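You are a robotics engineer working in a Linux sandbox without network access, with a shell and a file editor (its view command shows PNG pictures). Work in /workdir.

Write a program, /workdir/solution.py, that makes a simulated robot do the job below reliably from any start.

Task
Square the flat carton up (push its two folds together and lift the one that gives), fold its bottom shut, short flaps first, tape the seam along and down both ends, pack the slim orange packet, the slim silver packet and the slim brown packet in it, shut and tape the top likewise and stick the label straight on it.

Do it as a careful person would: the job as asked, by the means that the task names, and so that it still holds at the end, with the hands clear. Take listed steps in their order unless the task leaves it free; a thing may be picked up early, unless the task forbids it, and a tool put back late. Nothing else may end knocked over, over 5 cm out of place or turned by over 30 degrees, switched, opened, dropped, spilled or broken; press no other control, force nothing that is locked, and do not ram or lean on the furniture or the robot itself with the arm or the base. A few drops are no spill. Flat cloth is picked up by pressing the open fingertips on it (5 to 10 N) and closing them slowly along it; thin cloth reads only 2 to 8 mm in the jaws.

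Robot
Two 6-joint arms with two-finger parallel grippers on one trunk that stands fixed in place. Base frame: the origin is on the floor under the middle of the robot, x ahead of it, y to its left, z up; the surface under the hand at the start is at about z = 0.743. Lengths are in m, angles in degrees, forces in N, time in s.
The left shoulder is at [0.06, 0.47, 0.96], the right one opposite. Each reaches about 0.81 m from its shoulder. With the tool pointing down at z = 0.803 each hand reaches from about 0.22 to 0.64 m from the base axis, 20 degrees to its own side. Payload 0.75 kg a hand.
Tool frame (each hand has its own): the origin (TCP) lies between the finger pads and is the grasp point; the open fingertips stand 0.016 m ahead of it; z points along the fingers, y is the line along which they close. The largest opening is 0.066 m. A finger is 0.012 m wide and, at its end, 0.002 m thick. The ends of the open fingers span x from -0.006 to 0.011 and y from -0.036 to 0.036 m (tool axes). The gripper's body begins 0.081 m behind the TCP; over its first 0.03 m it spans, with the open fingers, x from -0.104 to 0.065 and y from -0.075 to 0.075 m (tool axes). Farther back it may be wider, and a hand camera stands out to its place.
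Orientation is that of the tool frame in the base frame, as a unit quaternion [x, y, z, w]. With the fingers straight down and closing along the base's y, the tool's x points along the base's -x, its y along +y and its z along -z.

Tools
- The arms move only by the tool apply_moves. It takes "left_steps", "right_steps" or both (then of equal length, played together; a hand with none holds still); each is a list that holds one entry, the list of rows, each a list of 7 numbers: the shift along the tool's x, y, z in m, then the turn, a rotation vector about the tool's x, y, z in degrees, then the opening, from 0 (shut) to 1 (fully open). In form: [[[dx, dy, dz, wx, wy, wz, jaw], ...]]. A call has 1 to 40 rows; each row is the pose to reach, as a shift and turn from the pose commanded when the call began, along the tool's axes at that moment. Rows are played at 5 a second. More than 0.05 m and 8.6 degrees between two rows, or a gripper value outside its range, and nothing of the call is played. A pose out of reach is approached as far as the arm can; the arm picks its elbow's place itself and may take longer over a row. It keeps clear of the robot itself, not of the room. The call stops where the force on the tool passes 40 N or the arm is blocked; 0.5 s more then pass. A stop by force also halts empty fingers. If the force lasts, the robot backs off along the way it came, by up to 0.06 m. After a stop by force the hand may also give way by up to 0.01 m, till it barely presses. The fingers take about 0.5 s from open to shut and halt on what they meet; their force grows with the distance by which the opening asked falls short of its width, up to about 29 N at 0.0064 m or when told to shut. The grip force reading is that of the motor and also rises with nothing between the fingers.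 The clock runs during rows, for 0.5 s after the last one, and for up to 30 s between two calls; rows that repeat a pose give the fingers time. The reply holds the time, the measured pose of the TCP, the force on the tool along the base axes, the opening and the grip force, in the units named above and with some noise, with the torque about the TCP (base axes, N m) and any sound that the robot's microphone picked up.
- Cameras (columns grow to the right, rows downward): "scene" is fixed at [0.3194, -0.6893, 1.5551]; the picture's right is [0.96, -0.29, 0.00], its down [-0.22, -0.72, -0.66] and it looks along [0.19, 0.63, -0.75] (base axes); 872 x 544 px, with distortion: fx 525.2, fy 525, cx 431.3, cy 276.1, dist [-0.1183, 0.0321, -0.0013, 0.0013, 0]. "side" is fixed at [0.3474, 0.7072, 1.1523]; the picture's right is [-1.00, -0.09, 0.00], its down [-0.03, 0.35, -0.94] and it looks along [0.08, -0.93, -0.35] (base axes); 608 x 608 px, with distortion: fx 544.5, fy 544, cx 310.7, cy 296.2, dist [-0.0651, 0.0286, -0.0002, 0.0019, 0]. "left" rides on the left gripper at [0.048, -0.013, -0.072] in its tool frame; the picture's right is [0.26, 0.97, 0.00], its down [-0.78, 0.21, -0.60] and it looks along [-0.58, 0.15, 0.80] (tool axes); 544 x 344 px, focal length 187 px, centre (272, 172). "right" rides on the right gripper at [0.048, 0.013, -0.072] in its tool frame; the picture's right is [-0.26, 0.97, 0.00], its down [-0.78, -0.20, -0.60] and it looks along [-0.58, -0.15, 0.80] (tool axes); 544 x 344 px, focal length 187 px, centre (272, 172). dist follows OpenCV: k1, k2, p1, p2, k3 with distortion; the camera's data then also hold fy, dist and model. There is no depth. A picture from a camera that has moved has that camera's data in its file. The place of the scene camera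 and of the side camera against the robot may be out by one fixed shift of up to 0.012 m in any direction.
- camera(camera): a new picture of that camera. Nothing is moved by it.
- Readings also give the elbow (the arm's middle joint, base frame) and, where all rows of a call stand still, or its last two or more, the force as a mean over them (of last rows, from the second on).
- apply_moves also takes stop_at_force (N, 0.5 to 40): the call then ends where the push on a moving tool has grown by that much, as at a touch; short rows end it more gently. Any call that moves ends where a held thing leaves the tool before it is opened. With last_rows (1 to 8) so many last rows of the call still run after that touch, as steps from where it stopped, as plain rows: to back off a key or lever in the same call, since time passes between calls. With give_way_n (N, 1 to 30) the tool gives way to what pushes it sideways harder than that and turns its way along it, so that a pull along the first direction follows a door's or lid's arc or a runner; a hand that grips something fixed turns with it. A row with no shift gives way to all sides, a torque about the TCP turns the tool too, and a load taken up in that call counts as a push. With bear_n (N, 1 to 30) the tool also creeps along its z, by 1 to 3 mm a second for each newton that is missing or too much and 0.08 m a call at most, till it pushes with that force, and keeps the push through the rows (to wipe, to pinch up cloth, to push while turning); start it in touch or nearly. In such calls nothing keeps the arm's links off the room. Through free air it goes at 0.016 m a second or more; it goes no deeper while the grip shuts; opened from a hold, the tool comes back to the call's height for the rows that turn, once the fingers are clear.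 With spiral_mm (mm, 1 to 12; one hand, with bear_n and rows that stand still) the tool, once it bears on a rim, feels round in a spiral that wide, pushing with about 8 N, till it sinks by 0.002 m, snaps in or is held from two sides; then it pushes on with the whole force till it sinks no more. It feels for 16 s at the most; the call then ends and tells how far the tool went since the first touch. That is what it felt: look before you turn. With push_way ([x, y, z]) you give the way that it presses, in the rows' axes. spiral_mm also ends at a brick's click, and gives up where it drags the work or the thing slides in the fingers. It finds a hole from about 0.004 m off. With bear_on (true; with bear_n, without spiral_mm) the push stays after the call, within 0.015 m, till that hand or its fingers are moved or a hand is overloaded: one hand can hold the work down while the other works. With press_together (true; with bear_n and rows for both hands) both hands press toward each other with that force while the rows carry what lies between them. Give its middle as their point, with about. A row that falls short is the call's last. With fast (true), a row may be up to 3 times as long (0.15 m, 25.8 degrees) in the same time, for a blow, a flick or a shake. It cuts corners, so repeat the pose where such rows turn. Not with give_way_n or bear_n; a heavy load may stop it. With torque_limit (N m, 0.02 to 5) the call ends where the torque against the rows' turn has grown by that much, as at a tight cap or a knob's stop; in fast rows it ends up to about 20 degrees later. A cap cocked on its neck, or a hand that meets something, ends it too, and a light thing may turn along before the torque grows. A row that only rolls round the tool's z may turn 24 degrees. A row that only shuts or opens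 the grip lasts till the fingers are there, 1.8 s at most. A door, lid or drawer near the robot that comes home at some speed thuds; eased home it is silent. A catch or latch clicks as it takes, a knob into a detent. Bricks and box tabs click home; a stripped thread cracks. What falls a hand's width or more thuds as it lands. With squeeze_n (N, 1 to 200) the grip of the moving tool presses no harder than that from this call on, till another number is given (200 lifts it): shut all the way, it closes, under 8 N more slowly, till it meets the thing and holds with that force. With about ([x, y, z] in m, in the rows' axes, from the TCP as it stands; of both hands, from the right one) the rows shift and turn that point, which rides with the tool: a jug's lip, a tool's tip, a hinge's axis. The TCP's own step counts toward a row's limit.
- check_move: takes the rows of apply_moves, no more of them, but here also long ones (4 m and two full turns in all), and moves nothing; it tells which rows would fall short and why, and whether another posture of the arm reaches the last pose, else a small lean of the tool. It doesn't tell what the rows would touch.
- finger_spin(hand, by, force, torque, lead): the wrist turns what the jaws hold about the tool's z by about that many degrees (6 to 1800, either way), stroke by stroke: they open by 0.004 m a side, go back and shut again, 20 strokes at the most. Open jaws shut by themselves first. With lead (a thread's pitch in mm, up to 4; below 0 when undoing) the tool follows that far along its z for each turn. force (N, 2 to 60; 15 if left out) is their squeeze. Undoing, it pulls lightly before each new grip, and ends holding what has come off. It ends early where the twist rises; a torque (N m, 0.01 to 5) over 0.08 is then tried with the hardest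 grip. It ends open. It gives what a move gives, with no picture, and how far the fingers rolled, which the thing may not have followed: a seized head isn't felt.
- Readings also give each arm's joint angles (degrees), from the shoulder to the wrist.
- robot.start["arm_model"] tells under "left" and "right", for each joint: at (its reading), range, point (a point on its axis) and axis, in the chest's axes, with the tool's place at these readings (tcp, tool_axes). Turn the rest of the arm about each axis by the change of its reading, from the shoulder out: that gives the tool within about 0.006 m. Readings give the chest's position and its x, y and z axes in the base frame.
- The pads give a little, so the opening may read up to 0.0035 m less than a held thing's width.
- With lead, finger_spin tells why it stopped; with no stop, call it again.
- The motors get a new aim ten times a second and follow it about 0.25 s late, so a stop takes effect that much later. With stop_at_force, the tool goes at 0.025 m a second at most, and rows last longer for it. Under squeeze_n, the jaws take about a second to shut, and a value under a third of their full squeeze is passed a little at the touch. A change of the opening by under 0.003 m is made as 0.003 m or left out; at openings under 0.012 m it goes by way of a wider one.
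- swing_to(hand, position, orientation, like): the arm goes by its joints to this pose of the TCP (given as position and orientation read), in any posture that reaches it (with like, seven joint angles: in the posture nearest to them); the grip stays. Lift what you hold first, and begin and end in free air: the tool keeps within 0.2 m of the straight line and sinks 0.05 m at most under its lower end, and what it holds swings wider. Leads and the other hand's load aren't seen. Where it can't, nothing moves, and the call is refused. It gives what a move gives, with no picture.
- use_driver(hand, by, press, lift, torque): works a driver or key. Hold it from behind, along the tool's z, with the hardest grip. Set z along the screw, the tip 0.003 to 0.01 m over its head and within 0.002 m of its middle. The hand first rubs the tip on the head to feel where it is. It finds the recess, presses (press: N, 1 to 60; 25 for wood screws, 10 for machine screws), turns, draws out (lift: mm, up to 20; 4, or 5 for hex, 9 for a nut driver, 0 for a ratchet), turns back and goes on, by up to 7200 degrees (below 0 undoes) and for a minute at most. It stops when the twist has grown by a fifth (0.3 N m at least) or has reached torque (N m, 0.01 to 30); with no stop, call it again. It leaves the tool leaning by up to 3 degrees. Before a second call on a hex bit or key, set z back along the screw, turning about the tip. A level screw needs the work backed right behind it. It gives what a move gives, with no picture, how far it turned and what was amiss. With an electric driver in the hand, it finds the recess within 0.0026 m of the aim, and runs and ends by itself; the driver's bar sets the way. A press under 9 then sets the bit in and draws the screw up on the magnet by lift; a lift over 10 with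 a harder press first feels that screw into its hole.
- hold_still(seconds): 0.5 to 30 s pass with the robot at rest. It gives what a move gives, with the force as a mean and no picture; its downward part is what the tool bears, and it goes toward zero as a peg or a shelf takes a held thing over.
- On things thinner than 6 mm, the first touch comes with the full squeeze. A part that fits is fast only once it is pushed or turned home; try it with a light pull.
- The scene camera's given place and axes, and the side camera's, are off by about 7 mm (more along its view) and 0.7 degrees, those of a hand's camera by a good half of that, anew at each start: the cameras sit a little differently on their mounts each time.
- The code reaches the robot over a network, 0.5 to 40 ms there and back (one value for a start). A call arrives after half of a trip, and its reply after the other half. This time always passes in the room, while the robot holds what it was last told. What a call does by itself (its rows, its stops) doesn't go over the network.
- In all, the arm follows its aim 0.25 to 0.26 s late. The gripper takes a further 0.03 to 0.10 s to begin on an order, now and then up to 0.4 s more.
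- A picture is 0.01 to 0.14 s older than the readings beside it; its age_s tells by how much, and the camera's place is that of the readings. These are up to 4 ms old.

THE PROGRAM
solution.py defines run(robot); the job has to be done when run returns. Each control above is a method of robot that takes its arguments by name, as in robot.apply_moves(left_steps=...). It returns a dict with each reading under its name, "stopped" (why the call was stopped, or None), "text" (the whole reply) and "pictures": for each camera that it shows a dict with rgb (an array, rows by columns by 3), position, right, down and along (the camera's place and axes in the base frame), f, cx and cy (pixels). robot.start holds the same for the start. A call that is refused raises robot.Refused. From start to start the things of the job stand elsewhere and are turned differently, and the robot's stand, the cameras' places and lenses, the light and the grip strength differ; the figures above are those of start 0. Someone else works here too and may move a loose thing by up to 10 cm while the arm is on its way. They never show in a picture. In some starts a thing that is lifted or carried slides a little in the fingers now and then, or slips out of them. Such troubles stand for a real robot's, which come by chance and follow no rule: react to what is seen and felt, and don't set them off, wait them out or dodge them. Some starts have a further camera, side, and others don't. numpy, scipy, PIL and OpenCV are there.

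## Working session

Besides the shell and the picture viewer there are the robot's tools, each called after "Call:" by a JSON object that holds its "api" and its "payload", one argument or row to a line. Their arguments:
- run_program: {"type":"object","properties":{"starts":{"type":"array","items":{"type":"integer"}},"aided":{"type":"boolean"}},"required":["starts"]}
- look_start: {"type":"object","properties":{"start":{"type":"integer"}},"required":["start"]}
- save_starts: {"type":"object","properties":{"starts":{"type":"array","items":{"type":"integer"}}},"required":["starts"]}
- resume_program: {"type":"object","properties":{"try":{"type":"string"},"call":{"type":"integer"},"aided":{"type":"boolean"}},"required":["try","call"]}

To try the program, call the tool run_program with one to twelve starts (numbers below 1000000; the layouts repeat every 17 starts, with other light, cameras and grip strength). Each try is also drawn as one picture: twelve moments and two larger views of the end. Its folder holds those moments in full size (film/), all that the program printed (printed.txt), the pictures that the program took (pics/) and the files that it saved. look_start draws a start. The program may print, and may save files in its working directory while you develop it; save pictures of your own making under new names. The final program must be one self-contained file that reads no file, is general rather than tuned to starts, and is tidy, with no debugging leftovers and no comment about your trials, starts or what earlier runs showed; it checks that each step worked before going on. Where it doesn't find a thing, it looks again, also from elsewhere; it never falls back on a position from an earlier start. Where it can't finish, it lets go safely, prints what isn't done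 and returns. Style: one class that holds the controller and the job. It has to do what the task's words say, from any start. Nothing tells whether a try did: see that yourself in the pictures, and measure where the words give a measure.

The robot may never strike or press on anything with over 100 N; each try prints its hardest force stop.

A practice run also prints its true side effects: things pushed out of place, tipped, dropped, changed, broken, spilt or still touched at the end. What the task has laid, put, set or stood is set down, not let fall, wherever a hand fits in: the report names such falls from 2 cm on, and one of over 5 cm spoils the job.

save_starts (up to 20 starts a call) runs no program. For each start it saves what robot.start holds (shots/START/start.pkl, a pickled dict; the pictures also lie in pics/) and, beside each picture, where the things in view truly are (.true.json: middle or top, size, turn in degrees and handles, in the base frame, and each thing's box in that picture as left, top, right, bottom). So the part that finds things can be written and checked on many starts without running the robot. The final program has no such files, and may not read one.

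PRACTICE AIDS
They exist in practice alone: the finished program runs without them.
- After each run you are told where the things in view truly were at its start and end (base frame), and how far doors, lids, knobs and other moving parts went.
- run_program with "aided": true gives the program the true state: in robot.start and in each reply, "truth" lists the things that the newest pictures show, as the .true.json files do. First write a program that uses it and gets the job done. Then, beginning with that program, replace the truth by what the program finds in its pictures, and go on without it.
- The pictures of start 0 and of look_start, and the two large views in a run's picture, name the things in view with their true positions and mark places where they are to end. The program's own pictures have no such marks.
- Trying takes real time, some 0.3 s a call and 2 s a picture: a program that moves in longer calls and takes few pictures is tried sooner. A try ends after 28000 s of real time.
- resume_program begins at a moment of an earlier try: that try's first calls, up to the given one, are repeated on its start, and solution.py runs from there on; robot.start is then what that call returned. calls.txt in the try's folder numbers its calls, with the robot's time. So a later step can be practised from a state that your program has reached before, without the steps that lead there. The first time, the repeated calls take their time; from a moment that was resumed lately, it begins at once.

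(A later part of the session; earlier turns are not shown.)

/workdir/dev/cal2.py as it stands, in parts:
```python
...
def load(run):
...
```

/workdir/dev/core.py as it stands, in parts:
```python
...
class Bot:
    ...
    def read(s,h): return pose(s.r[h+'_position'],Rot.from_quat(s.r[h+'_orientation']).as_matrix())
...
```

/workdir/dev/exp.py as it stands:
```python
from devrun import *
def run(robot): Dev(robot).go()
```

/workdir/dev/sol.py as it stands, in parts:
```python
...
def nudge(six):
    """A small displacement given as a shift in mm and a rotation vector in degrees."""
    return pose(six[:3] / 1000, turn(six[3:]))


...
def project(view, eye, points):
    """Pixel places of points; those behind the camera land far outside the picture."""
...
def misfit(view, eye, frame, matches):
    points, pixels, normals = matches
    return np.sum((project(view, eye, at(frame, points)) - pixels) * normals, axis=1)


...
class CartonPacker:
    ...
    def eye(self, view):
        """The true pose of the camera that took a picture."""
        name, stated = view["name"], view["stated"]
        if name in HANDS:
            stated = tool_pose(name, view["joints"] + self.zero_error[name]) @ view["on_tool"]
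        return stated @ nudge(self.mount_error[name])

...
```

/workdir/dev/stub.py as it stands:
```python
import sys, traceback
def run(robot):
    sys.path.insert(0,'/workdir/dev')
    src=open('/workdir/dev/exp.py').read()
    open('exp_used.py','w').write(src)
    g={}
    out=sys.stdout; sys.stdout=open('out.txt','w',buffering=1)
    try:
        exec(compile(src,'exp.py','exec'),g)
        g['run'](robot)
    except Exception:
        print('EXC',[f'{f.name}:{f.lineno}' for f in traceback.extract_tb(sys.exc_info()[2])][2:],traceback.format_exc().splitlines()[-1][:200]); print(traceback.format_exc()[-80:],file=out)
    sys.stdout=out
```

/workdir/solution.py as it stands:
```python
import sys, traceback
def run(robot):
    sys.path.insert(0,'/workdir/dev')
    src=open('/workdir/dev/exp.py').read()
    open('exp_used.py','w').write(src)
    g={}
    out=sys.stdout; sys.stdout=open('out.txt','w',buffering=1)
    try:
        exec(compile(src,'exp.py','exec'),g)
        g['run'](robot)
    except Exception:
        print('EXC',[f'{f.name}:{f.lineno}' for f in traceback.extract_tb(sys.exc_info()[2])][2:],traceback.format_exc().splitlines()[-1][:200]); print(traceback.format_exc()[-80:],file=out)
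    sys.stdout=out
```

```bash
cd /workdir; sed -n 1260,1600p dev/sol.py
```

```text
        return self.top() @ pose((x, 0, z), aim(-Y, (cos(pitch), 0, -sin(pitch)))) @ pose(-ROLLER) @ self.hold

    def roll(self, *stations):
        """Lead the roller through stations: x, z, the gun's pitch, and the push along x and z."""
        for x, z, pitch, ahead, up in stations:
            self.push["right"] = (3 + up) * Z + ahead * self.box[:3, 0]
            self.move(speed=0.08, about=at(inverse(self.hold), ROLLER), right=[self.gun_at(x, z, pitch)] * 3)

    def tape_seam(self, pitch):
        """Run one strip up the far wall, along the seam and down the near wall, and cut it."""
        low = pitch["right"]
        self.travel(right=shift(-0.03, -0.17, 0.02) @ self.gun_at(0.17, 0, 80))
        self.move(right=shift(y=-0.09) @ self.gun_at(0.17, 0, 80))
        self.roll((0.16, -0.055, 80, 0, 0))
        self.measure_hold()
        self.roll((0.135, -0.055, 80, 0, 0), (0.113, -0.055, 80, -6, 0), (0.115, -0.008, 80, -6, 0),
                  (0.128, -0.002, 80, 0, 0), (0.13, 0.018, 80, 0, 1), (0.112, 0.02, 80, 0, 0))
        self.measure_hold(0.15)
        self.roll((0.115, 0.014, 80, 0, -6), (0.06, 0.014, 80, 0, -6))
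        self.push["left"] = 0 * Z
        self.move(left=[self.seam_tip("left", 0.035, 0.02, 0, 35, 1)] * 4)
        self.jaw["left"] = 0.0
        self.move(left=self.seam_tip("left", 0.065, 0.02, 32, 22))
        self.push["left"] = -10 * Z
        self.move(left=[self.seam_tip("left", 0.065, 0.002, 32, 22)] * 4)
        self.roll((-0.1, 0.014, 50, 0, -7), (-0.12, 0.014, 45, 0, -7), (-0.13, 0.016, 30, 0, 0),
                  (-0.143, 0.01, low + 3, 0, 0))
        self.measure_hold(0.15)
        self.roll((-0.142, -0.006, low, 0, 0), (-0.133, -0.006, low, 4, 0),
                  *((-0.127, z, low, 7, 0) for z in (-0.006, -0.02, -0.04)))
        self.roll(*((-0.118, -0.025, tilt, 7, 0) for tilt in (32, 42, 52)), (-0.23, -0.02, 50, 0, 0))
        self.travel(right=shift(0, -0.16, 0.08) @ self.goal("right"))

    def tape_marks(self, top, views, contrast):
        """For points up the near wall, along the seam and down the far wall: whether a view shows tape there."""
        depths = np.arange(-0.042, -0.002, 0.006)
        marks = []
        for points, normal in ((block((-HALF_LENGTH,), (0,), depths), -X),
                               (block(np.linspace(-0.114, 0.114, 39), (0,), (0.002,)), Z),
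                               (block((HALF_LENGTH,), (0,), depths[::-1]), X)):
            marks.append(np.zeros(len(points), bool))
            for view, side in itertools.product(views, (-Y, Y)):
                eye, rows = self.eye(view), at(top, [points + 0.01 * side, points + 0.042 * side])
                on, beside = sample(view["tint"], project(view, eye, rows)).sum(axis=2)
                facing = unit(at(inverse(top), eye[:3, 3]) - points) @ normal > 0.2
                marks[-1] |= facing & (beside > 0.4) & (on > beside + contrast)
        return np.hstack(marks)

    def is_taped(self):
        """Look at the seam from its sides and from beyond both its ends; gives whether the tape has no gap."""
        self.view_box()
        views, top = self.look(*HANDS, "scene"), self.top()
        for hand, side in SIDE.items():
            views += self.look_from(hand, at(top, (-side * 0.195, side * 0.11, 0.08)), at(top, (-side * 0.1, 0, -0.02)))
        marks = self.tape_marks(top, views + self.look("scene"), 0.08)
        return np.all(marks[:-1] | marks[1:])

    # ------------------------------------------------------------ the packets

    def find_packet(self, colour, views, reach, yaws):
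        """Find a packet on the table, within reach of where it is thought to be; gives how far off that was."""
        feeder, half = self.obstacles["feeder"]
        self.overlook(at(feeder, block(*zip(-half, half))), views, colour)
        known = self.packet
        self.packet, score = self.pinpoint([(PACKET, colour)], known, views, reach, yaws)
        self.require(score * np.sqrt(len(views)) > 0.33, f"the {colour} packet isn't in sight")
        return gap(known, self.packet)[0]

    def pack(self, colour, side, option):
        """Take a packet by its sides and lay it lengthwise in the box, a little to one side of the middle."""
        off_centre, spin, lean = option["left"]
        held = turn(Z, spin) @ shift(-off_centre)

        def grasp(frame, up, lean=lean):
            return tip_at(frame, (0, 0, 0.008 + up), aim((sin(lean), 0, -cos(lean)), -X))

        self.jaw["left"] = 1.0
        self.obstacles["box"] = (self.box, np.array([HALF_LENGTH, HALF_WIDTH, RIM]) + 0.015)
        self.travel(left=grasp(self.packet @ held, 0.2))
        self.move(left=grasp(self.packet @ held @ shift(-0.04), 0.1, 8))
        self.require(self.room or self.find_packet(colour, self.look("left"), 0.1, range(-16, 17, 8)) < 0.025,
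                     f"the {colour} packet was moved")
        packet = self.packet @ held
        self.move(left=grasp(packet, 0.025))
        self.settle("left")
        self.move(speed=0.025, wary=True, left=grasp(packet, 0))
        self.grip("left", 0, 9)
        self.require(0.04 < self.width("left") < 0.06, f"the fingers missed the {colour} packet")
        self.lift("left", grasp(packet, 0.1), shift(min(0.0, 0.45 - packet[0, 3])) @ grasp(packet, 0.21))
        self.travel(speed=0.12, left=grasp(self.floor() @ shift(-0.1, 0.2), 0.245))
        del self.obstacles["box"]
        self.move(left=grasp(self.floor() @ shift(-0.065), 0.24))
        self.find_box()
        bed = self.floor()
        self.move(left=[grasp(bed @ shift(-0.03), 0.18), grasp(bed @ shift(-0.013), 0.13)])
        self.move(speed=0.025, wary=True, left=[grasp(bed, 0.09), grasp(bed @ shift(y=0.005 * side), 0.035)])
        self.settle("left")
        self.move(speed=0.025, left=grasp(bed @ shift(y=0.005 * side), 0.009))
        self.require(self.width("left") > 0.04, f"the {colour} packet slipped from the fingers")
        self.grip("left", 0.058)
        self.move(left=[grasp(bed, 0.09), grasp(bed @ shift(-0.05), 0.2)])

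    def rake(self, lean):
        """Draw a packet toward the robot with the open fingers, clear of the label feeder."""
        packet = self.packet @ turn(Z, 90)
        packet = packet @ turn(Z, 180 * (packet[0, 0] < 0))

        def tool(x, z):
            return tip_at(packet, (x, 0, z), aim((sin(lean["left"]), 0, -cos(lean["left"])), X))

        self.jaw["left"] = 1.0
        self.travel(left=tool(-0.02, 0.13))
        self.move(speed=0.06, left=[tool(0.03, 0.04), tool(0.042, 0.025), tool(0.042, 0.006), tool(-0.035, 0.006)])
        self.move(left=[tool(-0.025, 0.03), tool(-0.04, 0.13)])

    def sweep(self, way, grip):
        """Slide the box sideways and back, to push off a packet that lies too near it for the hand."""
        self.lead_by_flap([self.box, *self.to_spot(self.box @ shift(y=way))], self.find_box, grip)

    def floor(self):
        return self.box @ shift(z=0.0075 - TAPED)

    def find_packed(self, colour):
        """Look into the box; gives whether the packet is in it."""
        self.view_box()
        views = self.look_from("right", at(self.box, (-0.01, -0.02, 0.17)), self.floor()[:3, 3])
        self.packet, score = self.pinpoint([(PACKET, "orange")], self.floor(), views, 0.066, range(-90, 90, 9))
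        if colour != "orange":
            shade = "pale" if colour == "silver" else colour
            self.overlook(at(self.packet, PACKET), views, shade)
            self.packet, score = self.pinpoint([(PACKET, shade)], self.floor(), views, 0.066, range(-90, 90, 9))
        return score > 0.38

    def shove(self, side, spin):
        """Push the packet in the middle of the box squarely against a long wall, to make room for the next."""
        along, across, _ = at(inverse(self.box), self.packet[:3, 3])
        behind = np.clip(side * across - 0.032, -0.07, 0)

        def tool(x, y, z=0.012):
            tip, body = (along + x, side * y, z), np.array([0.022 * cos(spin["right"]), 0, z + 0.115])
            return tip_at(self.floor(), tip, aim(tip - body, cos(spin["right"]) * X))

        self.jaw["right"] = 0.0
        self.travel(right=tool(0, behind, 0.22))
        self.move(right=tool(0, behind, 0.04))
        self.settle("right")
        self.move(speed=0.05, right=[tool(0, behind), tool(0, 0.018), tool(0, -0.005)])
        for x, depth in ((0.04, 0.024), (-0.04, 0.03), (0.04, 0.03)):
            self.move(speed=0.06, right=[tool(x, y) for y in (-0.005, depth, depth, -0.005)])
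        self.move(right=[tool(0, 0, 0.04), tool(0, 0, 0.22)])

    # ------------------------------------------------------------ the label

    def find_label(self, views, reach):
        """Find the label on its feeder, within reach of where it is thought to be; gives how far off that was."""
        known = self.label
        frame, score = self.pinpoint([(LABEL, "white")], pose(known[:3, 3]), views, reach, range(-60, 61, 8))
        self.require(score > 0.3, "the label isn't in sight")
        self.label = frame
        self.obstacles["feeder"] = (frame @ shift(0.015, 0, -LABEL_HEIGHT / 2), np.array([0.072, 0.06, 0.04]))
        return gap(known, frame)[0]

    def is_labelled(self):
        """Step back and see whether the label lies straight on the box."""
        self.view_box()
        label, score = self.pinpoint([(LABEL, "pale")], self.box @ LABEL_PLACE, self.look(*HANDS, "scene"), 0.04,
                                     range(-30, 31, 6))
        return score > 0.3 and gap(label, self.box)[1] < 8

    def dab(self, frame, x, y):
        """Press the shut right fingertips on a point."""
        def tool(z):
            return tip_at(frame, (x, y, z), turn(X, 25) @ aim(-Z, -Y))

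        self.push["right"] = 0 * Z
        self.move(right=[shift(z=0.02) @ self.goal("right")] * 2)
        self.travel(right=tool(0.03))
        self.move(speed=0.06, right=tool(0))
        self.press(right=-5 * Z)

    def stick_label(self, grip):
        """Peel the label off the feeder by its free end, lay it lengthwise on a top flap and press it down.

        A grip is the hand's angle to the label's length, and its tilt.
        """
        (skew, tilt), place = grip["left"], self.box @ LABEL_PLACE

        def pinch(frame, x, z, more=0):
            return tip_at(frame, (x, 0, z), turn(Y, tilt + more) @ turn(Z, skew) @ aim(X, -Y))

        self.jaw = {"left": 0.45, "right": 0.0}
        self.travel(left=pinch(self.label, -0.09, 0.07, 15))
        self.require(self.room or self.find_label(self.look("left", "scene"), 0.1) < 0.015, "the label was moved")
        self.move(left=pinch(self.label, -0.075, 0))
        self.move(speed=0.05, left=pinch(self.label, -0.04, 0))
        self.grip("left", 0)
        self.move(speed=0.05, left=[pinch(self.label, -0.04, z, -5) for z in (0.015, 0.14)])
        self.travel(left=pinch(place, -0.027, 0.1, -5))
        self.move(speed=0.05, left=[pinch(place, *stage) for stage in
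                                    ((-0.027, 0.048, -5), (-0.032, 0.035, -4), (-0.037, 0.02, -2), (-0.04, 0.006, 2))])
        self.dab(place, 0.03, 0)
        self.jaw["left"] = 0.2
        self.move(left=[pinch(place, -0.04, 0.012, 2)] * 2)
        self.move(speed=0.05, left=pinch(place, -0.09, 0.015, 2))
        self.move(left=pinch(place, -0.17, 0.07, 10))
        for x, y in ((0, 0), (-0.025, 0), (-0.047, 0.024), (-0.047, -0.024), (0.047, -0.024), (0.047, 0.024)):
            self.dab(place, x, y)

    # ------------------------------------------------------------ the job

    def get_bearings(self):
        self.survey()
        self.gun_ready = pose((0.45, -0.47, self.table + GUN_HEIGHT), turn(Z, 55))
        self.label = shift(0.55, 0.25, self.table + LABEL_HEIGHT)

    def find_feeder(self):
        self.find_label(self.view_table("left"), 0.26)

    def open_carton(self):
        if self.tries and self.check_lying() > 15:
            return
        self.require(abs(at(inverse(self.flat), self.spot[:3, 3])[1]) < RIM + 0.03,
                     "no part of the table is known to be within reach of both arms")
        if min(self.rehearse(step, LEANS)[1] for step in (self.clear_fold, self.open_up, self.square_up)) < 0.1:
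            self.perform(self.centre_flat, (10, 20, 30, 40))
            self.check_lying()
        self.perform(self.clear_fold, LEANS)
        self.perform(self.open_up, LEANS)
        self.require(self.check_lying() > 15, "the carton stays flat")

    def square_carton(self):
        if self.tries:
            self.open_carton()
        self.perform(self.square_up, LEANS)
        self.require(self.check_lying() > 78, "the carton isn't square")

    def stand_carton(self):
        if not (self.tries and self.stands()):
            self.perform(self.stand_up, FLAP_GRIPS)
            self.require(self.stands(), "the carton doesn't stand")

    def seal(self):
        """Shut the upper flaps, short ones first, and tape the seam."""
        if self.tries and not self.flaps_up and self.is_taped():
            return
        self.bring_gun(self.gun_ready)
        self.ready_box()
        if self.tries and self.flaps_up == 4:
            self.spread_long_flaps()
            self.ready_box()
        if self.flaps_up:
            self.perform(self.fold_short_flaps, (0, 5, 10, -5, 15))
            self.ready_box()
        self.perform(self.fold_long_flaps, (0, 10, -10, 20))
        self.view_box(["right"])
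        self.take_gun()
        self.perform(self.tape_seam, (12, 16, 20, 24))
        self.set_down("right")
        self.press(left=0 * Z)
        self.require(self.is_taped(), "the tape has a gap")

    def return_gun(self):
        self.rise(0.3)
        self.bring_gun(self.gun_home)

    def right_box(self):
        if self.bottom_up():
            self.perform(self.turn_over, TURNING_GRIPS)
            self.require(not self.bottom_up(), "the box is still upside down")
        self.spot = pose((self.spot[0, 3], -0.078, self.table), turn(Z, -25))

    def pack_packet(self, colour, side):
        if self.tries and self.find_packed(colour):
            return
        for may_clear in (True, True, True, False):
            self.ready_box()
            self.packet = shift(0.42, 0.22, self.table)
            self.find_packet(colour, self.view_table("left"), 0.26, range(-90, 90, 9))
            room = self.rehearse(self.pack, PACKET_GRIPS, colour, side)[1] if may_clear else 1
            across = at(inverse(self.box), self.packet[:3, 3])[1]
            if room < 0 and across < 0.18:
                self.perform(self.sweep, FLAP_GRIPS, min(0.2 - across, 0.09))
            elif room <= 0.5 and gap(self.packet, self.label)[0] < 0.18 or room < -0.2 and self.packet[0, 3] > 0.4:
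                self.perform(self.rake, (25, 35, 15))
            else:
                break
        self.perform(self.pack, PACKET_GRIPS, colour, side)
        self.require(self.find_packed(colour), f"the {colour} packet isn't in the box")

    def make_room(self, colour, side):
        self.require(not self.tries or self.find_packed(colour), f"the {colour} packet isn't in sight")
        self.perform(self.shove, (0, 180), side)
        self.require(self.find_packed(colour) and side * at(inverse(self.box), self.packet[:3, 3])[1] > 0.048,
                     f"the {colour} packet doesn't lie along the wall")

    def label_box(self):
        if not self.is_labelled():
            self.find_feeder()
            self.perform(self.stick_label, LABEL_GRIPS)
            self.require(self.is_labelled(), "the label isn't straight on the box")

    def steps(self):
        return [("find the carton", self.get_bearings), ("find the label", self.find_feeder),
                ("open the carton", self.open_carton), ("square it up", self.square_carton),
                ("stand it up", self.stand_carton), ("shut and tape the bottom", self.seal),
                ("put the tape gun back", self.return_gun), ("turn the box over", self.right_box),
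                ("pack the orange packet", self.pack_packet, "orange", 1),
                ("push it aside", self.make_room, "orange", 1),
                ("pack the silver packet", self.pack_packet, "silver", -1),
                ("push it aside", self.make_room, "silver", -1),
                ("pack the brown packet", self.pack_packet, "brown", 0),
                ("shut and tape the top", self.seal), ("put the tape gun back", self.return_gun),
                ("stick the label on", self.label_box)]

    def succeeds(self, name, step, *arguments):
        try:
            step(*arguments)
        except (RuntimeError, self.robot.Refused) as trouble:
            self.trouble = str(trouble)
            print(f"Couldn't {name}: {trouble}")
            return False
        return True

    def achieve(self, *step):
        """Try a step, and again after each mishap; gives whether it was done in the end."""
        self.trouble = ""
        for self.tries in range(8):
            if self.succeeds(*step):
                return True
            any(self.succeeds("draw back", self.recover) for _ in range(3))
        return False

    def work(self):
        steps = self.steps()
        while steps and self.achieve(*steps[0]):
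            steps.pop(0)
        print("Not done: " + "; ".join(step[0] for step in steps) if steps else "The parcel is finished.")


def run(robot):
    CartonPacker(robot).work()
```

```bash
cd /workdir; cat dev/scenecal_collect.py; ls -la /tmp/scenecal.pkl; cat dev/py; cat dev/devrun.py
```

```text
from off import *
from core2 import gun_truth
import re
out={}
for d in sorted(sum([glob.glob(f'/workdir/runs/{r}_start*') for r in ('076','077','078','079','080','081','082','086','088','093','094','107')],[])):
    run=d.split('/')[-1]
    try: txt=open(d+'/out.txt').read()
    except Exception: continue
    m=re.search(r'CK (\d+) 0:',txt); holds=[int(x) for x in re.findall(r'  hold (\d+)',txt)]
    if not m or len(holds)<4: continue
    ck=int(m[1]); st=pickle.load(open(f'{d}/state_{ck}.pkl','rb'))
    if 'mount_error' not in st: continue
    ns=[int(l.split()[0]) for l in open(d+'/log.txt') if l.strip().endswith(' scene') and int(l.split()[0])<=ck][-4:]
    flat=[]; gun=[]
    slim=lambda v:{k:v[k] for k in('name','stated','focus','centre','dist')}
    for n in ns:
        dd=pickle.load(open(f'{d}/v{n:03d}.pkl','rb')); p=CartonPacker(R(0)); p.zero_error,p.mount_error,p.cast=st['zero_error'],st['mount_error'],st['cast']; p.reading=dd['reading']; v=p.digest('scene',dd['pic'])
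        flat.append((slim(v),edge_matches(v,p.eye(v),FLAT_FLAPS,st['flat'],.004)))
    for n in holds[:8]:
        p,v=view(run,n); T=v['truth']
        G=pose(st['offset'])@gun_truth(T['red tape gun'],p.tool('right')@inverse(p.gun_hold(0,0,50,0)))@shift(-.058,-.018,.023)
        F,sup=p.fit(GUN[1:],G,[v],(10,10,10,0,0,0),(.012,.006,.003))
        if sup>35: gun.append((at(G,(.094,.027,.015)),project(v,p.eye(v),at(F,(.094,.027,.015)))))
    out[run]=dict(flat=flat,gun=gun,F=st['flat'],mount=st['mount_error']['scene'],offset=st['offset'])
    print(run,len(gun),[len(m[1]) for _,m in flat],st['mount_error']['scene'].round(1),flush=True)
pickle.dump(out,open('/tmp/scenecal.pkl','wb'))
-rw-r--r-- 1 agent agent 917550 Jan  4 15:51 /tmp/scenecal.pkl
#!/bin/sh
cd /workdir/dev; OMP_NUM_THREADS=1 PYTHONPATH=/workdir/dev:$PYTHONPATH exec python "$@"
"""dev wrapper round sol.CartonPacker: logging, truth comparison, checkpoints"""
import sys,os,re,pickle,time,traceback,types; sys.path.insert(0,'/workdir/dev')
import numpy as np
src=open('/workdir/dev/sol.py').read(); sol=types.ModuleType('sol'); exec(compile(src,'/workdir/dev/sol.py','exec'),sol.__dict__); globals().update({k:v for k,v in sol.__dict__.items() if k[0]!='_' and k!='run'})
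np.set_printoptions(precision=3,suppress=True,linewidth=200,legacy='1.25')
heading=lambda F:np.degrees(np.arctan2(F[1,0],F[0,0]))
f0=lambda a,k=0:','.join('%.*f'%(k,x) for x in a)
class Dev(CartonPacker):
    def __init__(s,robot,state=None):
        CartonPacker.__init__(s,robot); s.n=0; s.T={}
        if state: s.__dict__.update(pickle.load(open('/workdir/runs/%s/state_%d.pkl'%state,'rb')))
        s.fake=robot.__class__.__name__=='Fake'; s.note(robot.start); globals()['logf']=open('log.txt','w',buffering=1); open('sol_used.py','w').write(src)
    def note(s,r):
        for t in r.get('truth') or []: s.T[t['name']]=t
    def save(s,tag=''):
        pickle.dump({k:v for k,v in s.__dict__.items() if k not in('robot','reading','logf','fake') and not callable(v)},open(f'state_{s.n}.pkl','wb')); print('CK',s.n,tag,'t',s.reading['time_s'],s.ang())
    def ang(s):
        T=s.T
        if 'flat carton' not in T: return ''
        g=lambda n:'%.0f'%T['flat carton '+n]['now'] if 'flat carton '+n in T else '?'; t=T['flat carton']
        return f"c {f0(t['centre'],3)} y{t['yaw']:.0f} t{t['tilt']} w{g('left wall')} "+' '.join(e[0]+','.join(g(f'{n} {e} flap') for n in('left','right','front','back')) for e in('bottom','top'))
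    def call(s,control,**kw):
        if s.room: return s.reading
        s.n+=1; r=CartonPacker.call(s,control,**kw); s.note(r)
        st=[f for f in traceback.extract_stack() if f.filename.endswith('sol.py') and f.name not in('play','call','<listcomp>')]
        where=' '.join(f'{f.name}:{f.lineno}' for f in st[-2:-1])+' '+(st[-1].name if st else '')
        extra=[l for l in r['text'].split('\n') if not re.match(r'(left_|right_|chest|time_s|taken|stops so far|(left|right) joints allow)',l)]
        if control=='camera':
            pickle.dump(dict(name=kw['camera'],pic=r['pictures'][kw['camera']],reading={k:v for k,v in s.reading.items() if k not in('pictures','truth')},T=dict(s.T),cal=(s.zero_error,s.mount_error,s.cast)),open(f'v{s.n:03d}.pkl','wb')) if not s.fake else 0
            print(s.n,where,kw['camera'],file=logf)
        else:
            print(s.n,where,*[f"| {h[0]} e {f0((s.tool(h)-s.goal(h))[:3,3]*1000)} F {f0(r[h+'_wrist_force'])} w{s.width(h)*1000:.0f}" for h in HANDS if h+'_steps' in kw],'|',s.ang(),*extra,file=logf)
        for l in extra:
            if 'heard: rip' not in l: print('   >>',s.n,where,l[:200])
        return r
    def order(s,h,q):
        T=CartonPacker.order(s,h,q); return tool_pose(h,q) if s.fake else T
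    def rehearse(s,step,options,*a):
        f=step.__func__; twins=[]
        def g(self,*b): self.why={}; f(self,*b); twins.append(self)
        c,r=CartonPacker.rehearse(s,types.MethodType(g,s),options,*a); T={h:twins[list(options).index(c[h])] for h in HANDS}
        print('  >',f.__name__,*[x for x in a if np.ndim(x)==0],list(c.values()),*[T[h].why[h] for h in HANDS if T[h].room[h]<.5],'room',*['%.1f'%T[h].room[h] for h in HANDS]); return c,r
    def blame(s,h,t):
        s.why[h]='%s@%s %s'%(h[0],[f.lineno for f in traceback.extract_stack() if f.filename.endswith('sol.py') and f.name not in('move','travel','solve','play','press','settle','grip')][-1],t)
    def solve(s,h,T):
        old=s.room and s.room[h]; q=CartonPacker.solve(s,h,T)
        if s.room and s.room[h]<old: s.blame(h,'far')
        return q
    def play(s,paths,**k):
        old=s.room and dict(s.room); CartonPacker.play(s,paths,**k)
        for h in paths if s.room else []:
            if s.room[h]<min(old[h],.5):
                q=min(paths[h],key=lambda q:s.room_at(h,q)); m=np.minimum(q-s.zero_error[h]-JOINT_MIN,JOINT_MAX-q+s.zero_error[h])/JOINT_SPARE
                s.blame(h,'jump' if s.room_at(h,q)>s.room[h]+1e-6 else f'q{m.argmin()+1}' if m.min()<s.room[h]+1e-6 else 'obst')
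    def true_box(s):
        t=s.T['flat carton']; F=pose([*t['centre'][:2],s.box[2,3]],turn(Z,t['yaw']))
        return min([shift(*s.offset[:2])@F@shift(0,k*.0865)@turn(Z,a) for k in(-1,1) for a in(0,180)],key=lambda B:gap(B,s.box)[0]+gap(B,s.box)[1]/1000)
    def find_box(s):
        if s.fake or s.room: return 0
        s.best=-1; d=CartonPacker.find_box(s); B=s.true_box(); print('  box',s.n,'moved %.0f'%(d*1000),'err',f0((s.box-B)[:2,3]*1000),'%.1f'%(heading(s.box)-heading(B)),'score %.2f'%s.best,'at',f0(s.box[:2,3],3),round(heading(s.box))); return d
    def adjust(s,flat,views):
        F,a=CartonPacker.adjust(s,flat,views); s.offset=F[:3,3]-s.T['flat carton']['centre']+[0,0,.0017]; print('  adjust',round(a,2),s.vs_flat(F),*[f0(s.zero_error[h],1) for h in HANDS]); return F,a
    def vs_flat(s,F):
        t=s.T.get('flat carton')
        return t and f"err {f0((F[:3,3]-t['centre']+[0,0,.0017])*1000)} {heading(F)-t['yaw']:.1f}"
    def search(s,*a,**k):
        r=CartonPacker.search(s,*a,**k); s.best=max(getattr(s,'best',-1),r[1]); s.scores=getattr(s,'scores',[])[-3:]+[r[1]]; return r
    def find_lying(s,skews):
        if s.fake or s.room: return 0
        s.best=-1; d=CartonPacker.find_lying(s,skews); print('  lying',s.n,s.vs_flat(s.flat),'skew',s.skew,'score %.2f'%s.best); return d
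    def true_on_table(s,name,z=0,spin=0):
        t=s.T[name]; return pose([*np.add(t['centre'],s.offset)[:2],s.table+z],turn(Z,t['yaw']+spin))
    def true_gun(s): return s.true_on_table('red tape gun',.023)@shift(-.058,-.018 if s.T['red tape gun']['tilt']<90 else .018)
    def slide_gun(s,goal,grip):
        CartonPacker.slide_gun(s,goal,grip)
        if s.fake and not s.room: t=s.T['red tape gun']; t['centre'][:2]=at(goal,(.058,.018,0))[:2]; t['yaw']=heading(goal)
    def find_gun(s,*a):
        if s.fake: s.lay_gun(s.true_gun()); return 0
        s.best=-1; s.support=0; d=CartonPacker.find_gun(s,*a); E=inverse(s.true_gun())@s.gun; print('  gun',s.n,'moved %.0f'%(d*1000),'err',f0(E[:2,3]*1000),'%.1f'%heading(E),'score',f0(s.scores[-len(a[-1]):],2),s.support,'tilt',s.T['red tape gun']['tilt']); return d
    def fit(s,*a,**k):
        r=CartonPacker.fit(s,*a,**k); s.support=max(r[1],getattr(s,'support',0)); return r
    def held_gun(s):
        from core2 import gun_truth
        g=shift(-.058,-.018,.023); return pose(s.offset)@gun_truth(s.T['red tape gun'],s.tool('right')@inverse(s.hold))@g
    def measure_hold(s,*a):
        if s.room or s.fake: return
        s.support=0; CartonPacker.measure_hold(s,*a); G=s.held_gun(); M=s.tool('right')@inverse(s.hold)
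        print('  hold',s.n,f0(s.hold[:3,3]*1000),'sag %.0f'%np.degrees(np.arctan2(s.hold[0,2],-s.hold[2,2])),'roller err',f0((at(inverse(G)@M,ROLLER)-ROLLER)*1000),'rot',f0(rotation_vector(inverse(G)@M),1),'n',s.support)
    def roll(s,*st):
        for x in st:
            CartonPacker.roll(s,x)
            if not(s.room or s.fake): print('    roller',x,f0(at(inverse(s.true_box()@shift(z=HINGE))@s.held_gun(),ROLLER)*1000),file=logf)
    cheat=False
    def find_packet(s,c,views,reach,yaws):
        G=s.true_on_table(f'slim {c} packet'); old=s.packet
        if s.fake: s.packet=G; return 0
        s.best=-1
        try: d=CartonPacker.find_packet(s,c,views,reach,yaws)
        except RuntimeError:
            if not s.cheat: print('  packet',c,'not seen %.2f'%s.best); raise
        E=inverse(G)@s.packet; print('  packet',c,s.n,'err',f0(E[:2,3]*1000),'%.0f'%((heading(E)+90)%180-90),'score %.2f'%s.best)
        if s.cheat: s.packet=min(G,G@turn(Z,180),key=lambda P:gap(P,old)[1])
        return gap(old,s.packet)[0]
    def rake(s,*a):
        CartonPacker.rake(s,*a)
        if s.fake and not s.room:
            t=min([t for t in s.T.values() if 'packet' in t['name']],key=lambda t:np.linalg.norm(t['centre']-s.packet[:3,3])); t['centre'][:2]=(s.packet[:3,3]-.07*s.packet[:3,1]*np.sign(s.packet[0,1]))[:2]
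    def find_label(s,views,reach):
        G=s.true_on_table('label',.075,90); s.best=-1
        if s.fake: s.pinpoint=lambda *a:(G,1)
        d=CartonPacker.find_label(s,views,reach); E=inverse(G)@s.label; print('  label',s.n,'err',f0(E[:2,3]*1000),'%.1f'%heading(E),'score %.2f'%s.best); return d
    def tape_marks(s,*a):
        m=CartonPacker.tape_marks(s,*a)|s.fake; print('  tape',s.n,''.join('.#'[int(x)] for x in m)); return m
    def stands(s):
        if s.fake: s.rise(.33); s.stand_by(s.spot[:3,3]+.1*Z,.33); return True
        s.scores=[]; r=CartonPacker.stands(s); print('  stands',r,f0(s.scores,2)); return r
    def bottom_up(s):
        if s.fake: s.view_box(); return not s.flaps_up
        return CartonPacker.bottom_up(s)
    def find_packed(s,c):
        if s.fake: s.pinpoint=lambda *a:(s.floor()@shift(0,.05*(1 if c=='orange' else -1)),1)
        s.best=-1; r=CartonPacker.find_packed(s,c); B=inverse(s.true_box()); t=s.T[f'slim {c} packet']
        print('  inbox',s.n,c,'score %.2f'%(0 if s.fake else s.scores[-1]),'seen',f0(at(inverse(s.box),s.packet[:3,3])[:2]*1000),'true',f0(at(B,np.add(t['centre'],s.offset))*1000),'%.0f'%((t['yaw']-heading(s.box)+90)%180-90)); return r
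    def is_labelled(s):
        if s.fake: s.view_box(); s.asked=getattr(s,'asked',0)+1; return s.asked>1
        r=CartonPacker.is_labelled(s); t=s.T['label']; print('  labelled',s.n,r,'score %.2f'%s.scores[-1],'true',f0(at(inverse(s.true_box()),np.add(t['centre'],s.offset))*1000),'%.0f'%((t['yaw']-heading(s.true_box()))%180-90)); return r
    def check_lying(s):
        r=CartonPacker.check_lying(s)
        if s.fake:
            s.skew=26 if s.skew<10 else 86
            if s.skew>80: s.flat=s.flat@shift(.047)
        return s.skew
    def succeeds(s,name,step,*a):
        def g(*a):
            try: step(*a)
            except Exception as e: print('!!',s.n,[f'{f.name}:{f.lineno}' for f in traceback.extract_tb(e.__traceback__) if f.filename.endswith('sol.py') and f.name not in('perform','require','play')],s.ang()); raise
        if s.fake: step(*a); return True
        return CartonPacker.succeeds(s,name,g,*a)
    def go(s,first=0,last=99):
        if s.fake and not first:
            from fit_cam import flat_truth
            F=flat_truth(s.T); s.sight_flat=lambda:(s.park(.18),s.park(.67),(F,[]))[2]; s.balance=lambda *a:0; s.adjust=lambda *a:(F,1); s.cast={}; s.offset=np.zeros(3)
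        if s.fake: s.look=lambda *a:[]
        for k,step in list(enumerate(s.steps()))[first:last+1]:
            if not s.achieve(*step): print('GAVE UP',k); return
            s.save(f'{k}:{step[1].__name__}')
    def require(s,c,t):
        if not(s.fake and 'fingers' in t): CartonPacker.require(s,c,t)
def resumed(robot,run):
    """find the checkpoint of that run number whose time matches"""
    import glob
    for f in glob.glob(f'/workdir/runs/{run}_start*/out.txt'):
        for l in open(f):
            m=re.match(r'CK (\d+) (\d+):\S+ t ([\d.]+)',l)
            if m and abs(float(m[3])-robot.start['time_s'])<.16: return Dev(robot,(f.split('/')[-2],int(m[1]))),int(m[2])+1
    raise Exception('no checkpoint at %s'%robot.start['time_s'])
```

```bash
cd /workdir; cat > /tmp/sce.py <<'E'
import pickle,numpy as np
from devrun import *
D=pickle.load(open('/tmp/scenecal.pkl','rb'))
def ev(spread,bias=0,wt=4):
    res={}
    for run,d in D.items():
        if not d['gun']: continue
        sp=np.array([*spread,bias])
        def r(t):
            m=t*sp
            return np.hstack([misfit(v,v['stated']@nudge(m[:6]),d['F'],mt)+m[6] for v,mt in d['flat']]+[t/wt]*36)
        t=least_squares(r,np.r_[d['mount']/np.array(spread),0],loss='cauchy',f_scale=.6,max_nfev=40).x; m=t*sp
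        v=d['flat'][0][0]; eye=v['stated']@nudge(m[:6])
        e=[(project(v,eye,P)-px)/v['focus']*np.linalg.norm(P-eye[:3,3])*1000 for P,px in d['gun']]
        res[run]=(np.median(e,axis=0),m)
    return res
for name,a in dict(now=((9,9,12,.7,.7,.7),),tight=((7,7,8,.5,.5,.5),),tighter=((5,5,5,.4,.4,.4),),bias=((9,9,12,.7,.7,.7),.5),biastight=((7,7,8,.5,.5,.5),.5),t3=((3,3,3,.3,.3,.3),),t3b=((4,4,4,.3,.3,.3),.3)).items():
    R=ev(*a); E=np.array([e for e,_ in R.values()]); M=np.array([m for _,m in R.values()])
    print(name,'mean',E.mean(0).round(1),'sd',E.std(0).round(1),'max',np.abs(E).max(0).round(1),'mount mean',M.mean(0).round(2),'sd',M.std(0).round(2))
    if name in('now','biastight'):
        print('   ',[(k[-7:],e.round(0).tolist()) for k,(e,_) in R.items() if np.abs(e).max()>4])
E
time dev/py /tmp/sce.py
```

```text
now mean [ 0.1 -0.4] sd [2.1 1.5] max [6.8 4.9] mount mean [ 3.39  3.41  6.74 -0.07 -0.26 -0.18  0.  ] sd [5.81 4.21 9.41 0.35 0.45 0.45 0.  ]
    [('start44', [7.0, 5.0]), ('start87', [-6.0, -3.0])]
tight mean [ 0.2 -0.3] sd [2.1 1.4] max [6.8 5. ] mount mean [ 3.15  3.24  6.65 -0.08 -0.24 -0.19  0.  ] sd [5.63 4.07 9.34 0.34 0.44 0.45 0.  ]
tighter mean [ 0.2 -0.2] sd [2.1 1.4] max [7. 5.] mount mean [ 2.84  2.9   6.49 -0.1  -0.23 -0.19  0.  ] sd [5.3  3.81 9.25 0.34 0.44 0.44 0.  ]
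bias mean [0.  0.2] sd [1.8 2.1] max [6.4 7.5] mount mean [ 2.67  3.35  4.76 -0.06 -0.22 -0.2   0.14] sd [5.24 4.23 7.84 0.36 0.48 0.42 0.64]
biastight mean [0.  0.4] sd [1.9 2. ] max [6.9 6.7] mount mean [ 2.36  3.11  4.01 -0.07 -0.21 -0.2   0.19] sd [4.97 4.12 6.61 0.35 0.46 0.42 0.6 ]
    [('start44', [7.0, 5.0]), ('start75', [5.0, -1.0]), ('start87', [-1.0, 7.0])]
t3 mean [ 0.4 -0.1] sd [1.8 1.4] max [7.2 5.1] mount mean [ 1.99  2.3   6.09 -0.13 -0.19 -0.21  0.  ] sd [4.25 3.32 8.77 0.34 0.44 0.42 0.  ]
t3b mean [0.1 0.7] sd [1.9 1.9] max [7.4 5.7] mount mean [ 1.76  2.52  3.15 -0.09 -0.18 -0.21  0.24] sd [4.47 3.81 5.38 0.34 0.44 0.42 0.54]
real	0m3.341s
user	0m2.913s
sys	0m0.151s
```

```bash
cd /workdir; cp solution.py dev/stub.py; cp dev/sol.py solution.py; cp dev/sol.py dev/sol_108.py; python -c "import ast;ast.parse(open('solution.py').read())"; grep -n "open(\|import " solution.py
```

```text
5:import copy
6:import itertools
8:import cv2
9:import numpy as np
10:from scipy.optimize import least_squares
11:from scipy.spatial.transform import Rotation
```

Call:
{"api": "run_program", "payload": {
  "starts": [107,108,109,110,111,112,113,114,115,116,117,118]
}}

```text
start 107: the program ran to its end; ended at 1206 s after 741 calls; force stops 0; side effects: none; picture: runs/108_start107/film.png
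truly, at the start (base frame, m): flat carton middle [0.457, -0.124, 0.738], turned -85.0 degrees; slim orange packet middle [0.35, 0.216, 0.748], turned -79.0 degrees; flat carton inside top [0.413, -0.128, 0.825], turned -85.0 degrees; slim silver packet middle [0.438, 0.185, 0.748], turned -95.0 degrees; slim brown packet middle [0.529, 0.214, 0.748], turned -84.0 degrees; label middle [0.615, 0.118, 0.811], turned -95.0 degrees; flat carton left bottom flap middle [0.365, -0.097, 0.745], turned to 0.0 degrees (shut 90.0, open 0.0); flat carton front bottom flap middle [0.364, -0.132, 0.738], turned to 0.0 degrees (shut 90.0, open 0.0); flat carton left wall middle [0.454, -0.089, 0.745], turned to 2.0 degrees (shut 90.0, open 0.0); flat carton left top flap middle [0.544, -0.082, 0.745], turned to 0.0 degrees (shut 90.0, open 0.0); flat carton back bottom flap middle [0.378, -0.301, 0.748], turned to 0.0 degrees (shut 90.0, open 0.0); flat carton front top flap middle [0.551, -0.116, 0.738], turned to 0.0 degrees (shut 90.0, open 0.0); flat carton back wall middle [0.471, -0.294, 0.748], turned to 178.0 degrees (shut 90.0, open 0.0); flat carton back top flap middle [0.565, -0.286, 0.748], turned to 0.0 degrees (shut 90.0, open 0.0); label feeder middle [0.64, 0.116, 0.774], turned -95.0 degrees
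truly, at the end (base frame, m): flat carton middle [0.464, -0.007, 0.789], turned -25.0 degrees; label middle [0.393, -0.11, 0.841], turned -115.0 degrees; flat carton back wall middle [0.395, -0.166, 0.789], turned to 91.7 degrees (shut 90.0, open 0.0); flat carton back top flap middle [0.413, -0.127, 0.839], turned to 90.2 degrees (shut 90.0, open 0.0); flat carton left top flap middle [0.359, -0.052, 0.835], turned to 90.4 degrees (shut 90.0, open 0.0); flat carton front top flap middle [0.446, -0.046, 0.839], turned to 90.2 degrees (shut 90.0, open 0.0); flat carton left wall middle [0.319, -0.035, 0.789], turned to 88.3 degrees (shut 90.0, open 0.0); flat carton right top flap middle [0.5, -0.121, 0.835], turned to 90.0 degrees (shut 90.0, open 0.0); flat carton back bottom flap middle [0.413, -0.127, 0.738], turned to 90.0 degrees (shut 90.0, open 0.0); flat carton right wall middle [0.54, -0.138, 0.789], turned to 88.3 degrees (shut 90.0, open 0.0); flat carton left bottom flap middle [0.359, -0.052, 0.742], turned to 89.7 degrees (shut 90.0, open 0.0); flat carton front bottom flap middle [0.446, -0.046, 0.738], turned to 90.0 degrees (shut 90.0, open 0.0); red tape gun middle [0.548, -0.515, 0.765], turned 14.0 degrees; label feeder middle [0.641, 0.116, 0.774], turned -95.0 degrees
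truly, parts that move: flat carton left bottom flap turns from 90 (shut) to 0 (open) degrees: 0 at the start, 0 to 154.9 on the way, 89.7 at the end; flat carton front bottom flap turns from 90 (shut) to 0 (open) degrees: 0 at the start, 0 to 90.3 on the way, 90 at the end; flat carton left wall turns from 90 (shut) to 0 (open) degrees: 2 at the start, 2 to 135 on the way, 88.3 at the end; flat carton left top flap turns from 90 (shut) to 0 (open) degrees: 0 at the start, -0.4 to 149.1 on the way, 90.4 at the end; flat carton back bottom flap turns from 90 (shut) to 0 (open) degrees: 0 at the start, -0.6 to 90.3 on the way, 90 at the end; flat carton front top flap turns from 90 (shut) to 0 (open) degrees: 0 at the start, -0.6 to 90.3 on the way, 90.2 at the end; flat carton back wall turns from 90 (shut) to 0 (open) degrees: 178 at the start, 45 to 178 on the way, 91.7 at the end; flat carton back top flap turns from 90 (shut) to 0 (open) degrees: 0 at the start, -9.9 to 90.3 on the way, 90.2 at the end
The parcel is finished.

start 108: the program ran to its end; ended at 1244 s after 768 calls; force stops 0; side effects: none; picture: runs/108_start108/film.png
truly, at the start (base frame, m): flat carton middle [0.47, -0.105, 0.749], turned -90.0 degrees; slim orange packet middle [0.357, 0.173, 0.759], turned -91.0 degrees; flat carton inside top [0.425, -0.104, 0.836], turned -90.0 degrees; slim silver packet middle [0.441, 0.169, 0.759], turned -93.0 degrees; slim brown packet middle [0.526, 0.165, 0.759], turned -95.0 degrees; label middle [0.617, 0.176, 0.822], turned -93.0 degrees; flat carton left bottom flap middle [0.38, -0.069, 0.756], turned to 0.0 degrees (shut 90.0, open 0.0); flat carton front bottom flap middle [0.376, -0.104, 0.749], turned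 to 0.0 degrees (shut 90.0, open 0.0); flat carton left wall middle [0.47, -0.069, 0.756], turned to 2.0 degrees (shut 90.0, open 0.0); flat carton back bottom flap middle [0.376, -0.274, 0.759], turned to 0.0 degrees (shut 90.0, open 0.0); flat carton left top flap middle [0.56, -0.07, 0.756], turned to 0.0 degrees (shut 90.0, open 0.0); flat carton front top flap middle [0.564, -0.105, 0.749], turned to 0.0 degrees (shut 90.0, open 0.0); flat carton back wall middle [0.469, -0.274, 0.759], turned to 178.0 degrees (shut 90.0, open 0.0); flat carton right bottom flap middle [0.379, -0.309, 0.752], turned to -0.0 degrees (shut 90.0, open 0.0); flat carton right wall middle [0.469, -0.31, 0.752], turned to 2.0 degrees (shut 90.0, open 0.0); flat carton back top flap middle [0.563, -0.275, 0.759], turned to 0.0 degrees (shut 90.0, open 0.0)
truly, at the end (base frame, m): flat carton middle [0.459, -0.014, 0.8], turned -28.0 degrees; slim orange packet middle [0.46, -0.048, 0.766], turned -29.0 degrees; flat carton inside top [0.418, -0.091, 0.755], turned -28.0 degrees; slim silver packet middle [0.384, -0.138, 0.766], turned -28.0 degrees; slim brown packet middle [0.427, -0.095, 0.766], turned -28.0 degrees; label middle [0.386, -0.115, 0.852], turned -117.0 degrees; flat carton back top flap middle [0.401, -0.131, 0.85], turned to 90.2 degrees (shut 90.0, open 0.0); flat carton back wall middle [0.381, -0.169, 0.8], turned to 91.4 degrees (shut 90.0, open 0.0); flat carton left top flap middle [0.351, -0.054, 0.846], turned to 90.0 degrees (shut 90.0, open 0.0); flat carton front top flap middle [0.439, -0.052, 0.85], turned to 90.2 degrees (shut 90.0, open 0.0); flat carton left wall middle [0.312, -0.034, 0.8], turned to 88.6 degrees (shut 90.0, open 0.0); flat carton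 right top flap middle [0.489, -0.13, 0.846], turned to 90.0 degrees (shut 90.0, open 0.0); red tape gun middle [0.457, -0.507, 0.776], turned 8.0 degrees; flat carton right wall middle [0.527, -0.149, 0.8], turned to 88.6 degrees (shut 90.0, open 0.0); flat carton back bottom flap middle [0.401, -0.131, 0.749], turned to 90.0 degrees (shut 90.0, open 0.0); flat carton left bottom flap middle [0.351, -0.054, 0.753], turned to 89.7 degrees (shut 90.0, open 0.0)
truly, parts that move: flat carton left bottom flap turns from 90 (shut) to 0 (open) degrees: 0 at the start, 0 to 157.3 on the way, 89.7 at the end; flat carton front bottom flap turns from 90 (shut) to 0 (open) degrees: 0 at the start, 0 to 90.4 on the way, 90 at the end; flat carton left wall turns from 90 (shut) to 0 (open) degrees: 2 at the start, 2 to 135 on the way, 88.6 at the end; flat carton back bottom flap turns from 90 (shut) to 0 (open) degrees: 0 at the start, -1.3 to 90.4 on the way, 90 at the end; flat carton left top flap turns from 90 (shut) to 0 (open) degrees: 0 at the start, 0 to 142.7 on the way, 90 at the end; flat carton front top flap turns from 90 (shut) to 0 (open) degrees: 0 at the start, -0.2 to 90.3 on the way, 90.2 at the end; flat carton back wall turns from 90 (shut) to 0 (open) degrees: 178 at the start, 45 to 178 on the way, 91.4 at the end; flat carton right bottom flap turns from 90 (shut) to 0 (open) degrees: -0 at the start, -0 to 147.1 on the way, 89.7 at the end
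The parcel is finished.

start 109: the program ran to its end; ended at 1504 s after 973 calls; force stops 1, the hardest at 40 N; side effects: slim silver packet was let fall 5 cm into its place; picture: runs/108_start109/film.png
truly, at the start (base frame, m): slim orange packet middle [0.269, 0.298, 0.749], turned 94.0 degrees; flat carton inside top [0.378, 0.008, 0.826], turned -101.0 degrees; slim silver packet middle [0.362, 0.264, 0.749], turned 89.0 degrees; slim brown packet middle [0.45, 0.231, 0.749], turned -87.0 degrees; label middle [0.56, 0.212, 0.812], turned -107.0 degrees; flat carton front bottom flap middle [0.33, 0.018, 0.739], turned to 0.0 degrees (shut 90.0, open 0.0); flat carton left bottom flap middle [0.341, 0.052, 0.746], turned to 0.0 degrees (shut 90.0, open 0.0); flat carton back bottom flap middle [0.297, -0.149, 0.749], turned to 0.0 degrees (shut 90.0, open 0.0); flat carton right bottom flap middle [0.294, -0.184, 0.742], turned to -0.0 degrees (shut 90.0, open 0.0); flat carton left wall middle [0.429, 0.034, 0.746], turned to 2.0 degrees (shut 90.0, open 0.0); flat carton back wall middle [0.389, -0.167, 0.749], turned to 178.0 degrees (shut 90.0, open 0.0); flat carton right wall middle [0.382, -0.202, 0.742], turned to 2.0 degrees (shut 90.0, open 0.0); flat carton left top flap middle [0.517, 0.017, 0.746], turned to 0.0 degrees (shut 90.0, open 0.0); flat carton front top flap middle [0.514, -0.019, 0.739], turned to 0.0 degrees (shut 90.0, open 0.0); flat carton back top flap middle [0.481, -0.185, 0.749], turned to 0.0 degrees (shut 90.0, open 0.0); label feeder middle [0.585, 0.204, 0.775], turned -107.0 degrees
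truly, at the end (base frame, m): flat carton middle [0.448, -0.001, 0.789], turned -26.0 degrees; slim orange packet middle [0.43, -0.024, 0.756], turned -26.0 degrees; flat carton inside top [0.41, -0.079, 0.745], turned -26.0 degrees; slim silver packet middle [0.371, 0.262, 0.802], turned -86.0 degrees; slim brown packet middle [0.45, 0.233, 0.749], turned -86.0 degrees; label middle [0.56, 0.212, 0.812], turned -107.0 degrees; flat carton back top flap middle [0.373, -0.158, 0.883], turned to -0.0 degrees (shut 90.0, open 0.0); flat carton right top flap middle [0.52, -0.132, 0.879], turned to -0.0 degrees (shut 90.0, open 0.0); flat carton back wall middle [0.373, -0.158, 0.789], turned to 90.3 degrees (shut 90.0, open 0.0); flat carton left top flap middle [0.301, -0.027, 0.879], turned to 0.0 degrees (shut 90.0, open 0.0); flat carton front top flap middle [0.448, -0.002, 0.883], turned to 1.0 degrees (shut 90.0, open 0.0); flat carton right wall middle [0.52, -0.133, 0.789], turned to 89.7 degrees (shut 90.0, open 0.0); flat carton back bottom flap middle [0.392, -0.119, 0.739], turned to 90.1 degrees (shut 90.0, open 0.0); red tape gun middle [0.482, -0.417, 0.766], turned 15.0 degrees; flat carton left wall middle [0.301, -0.027, 0.789], turned to 89.7 degrees (shut 90.0, open 0.0); label feeder middle [0.585, 0.204, 0.775], turned -107.0 degrees
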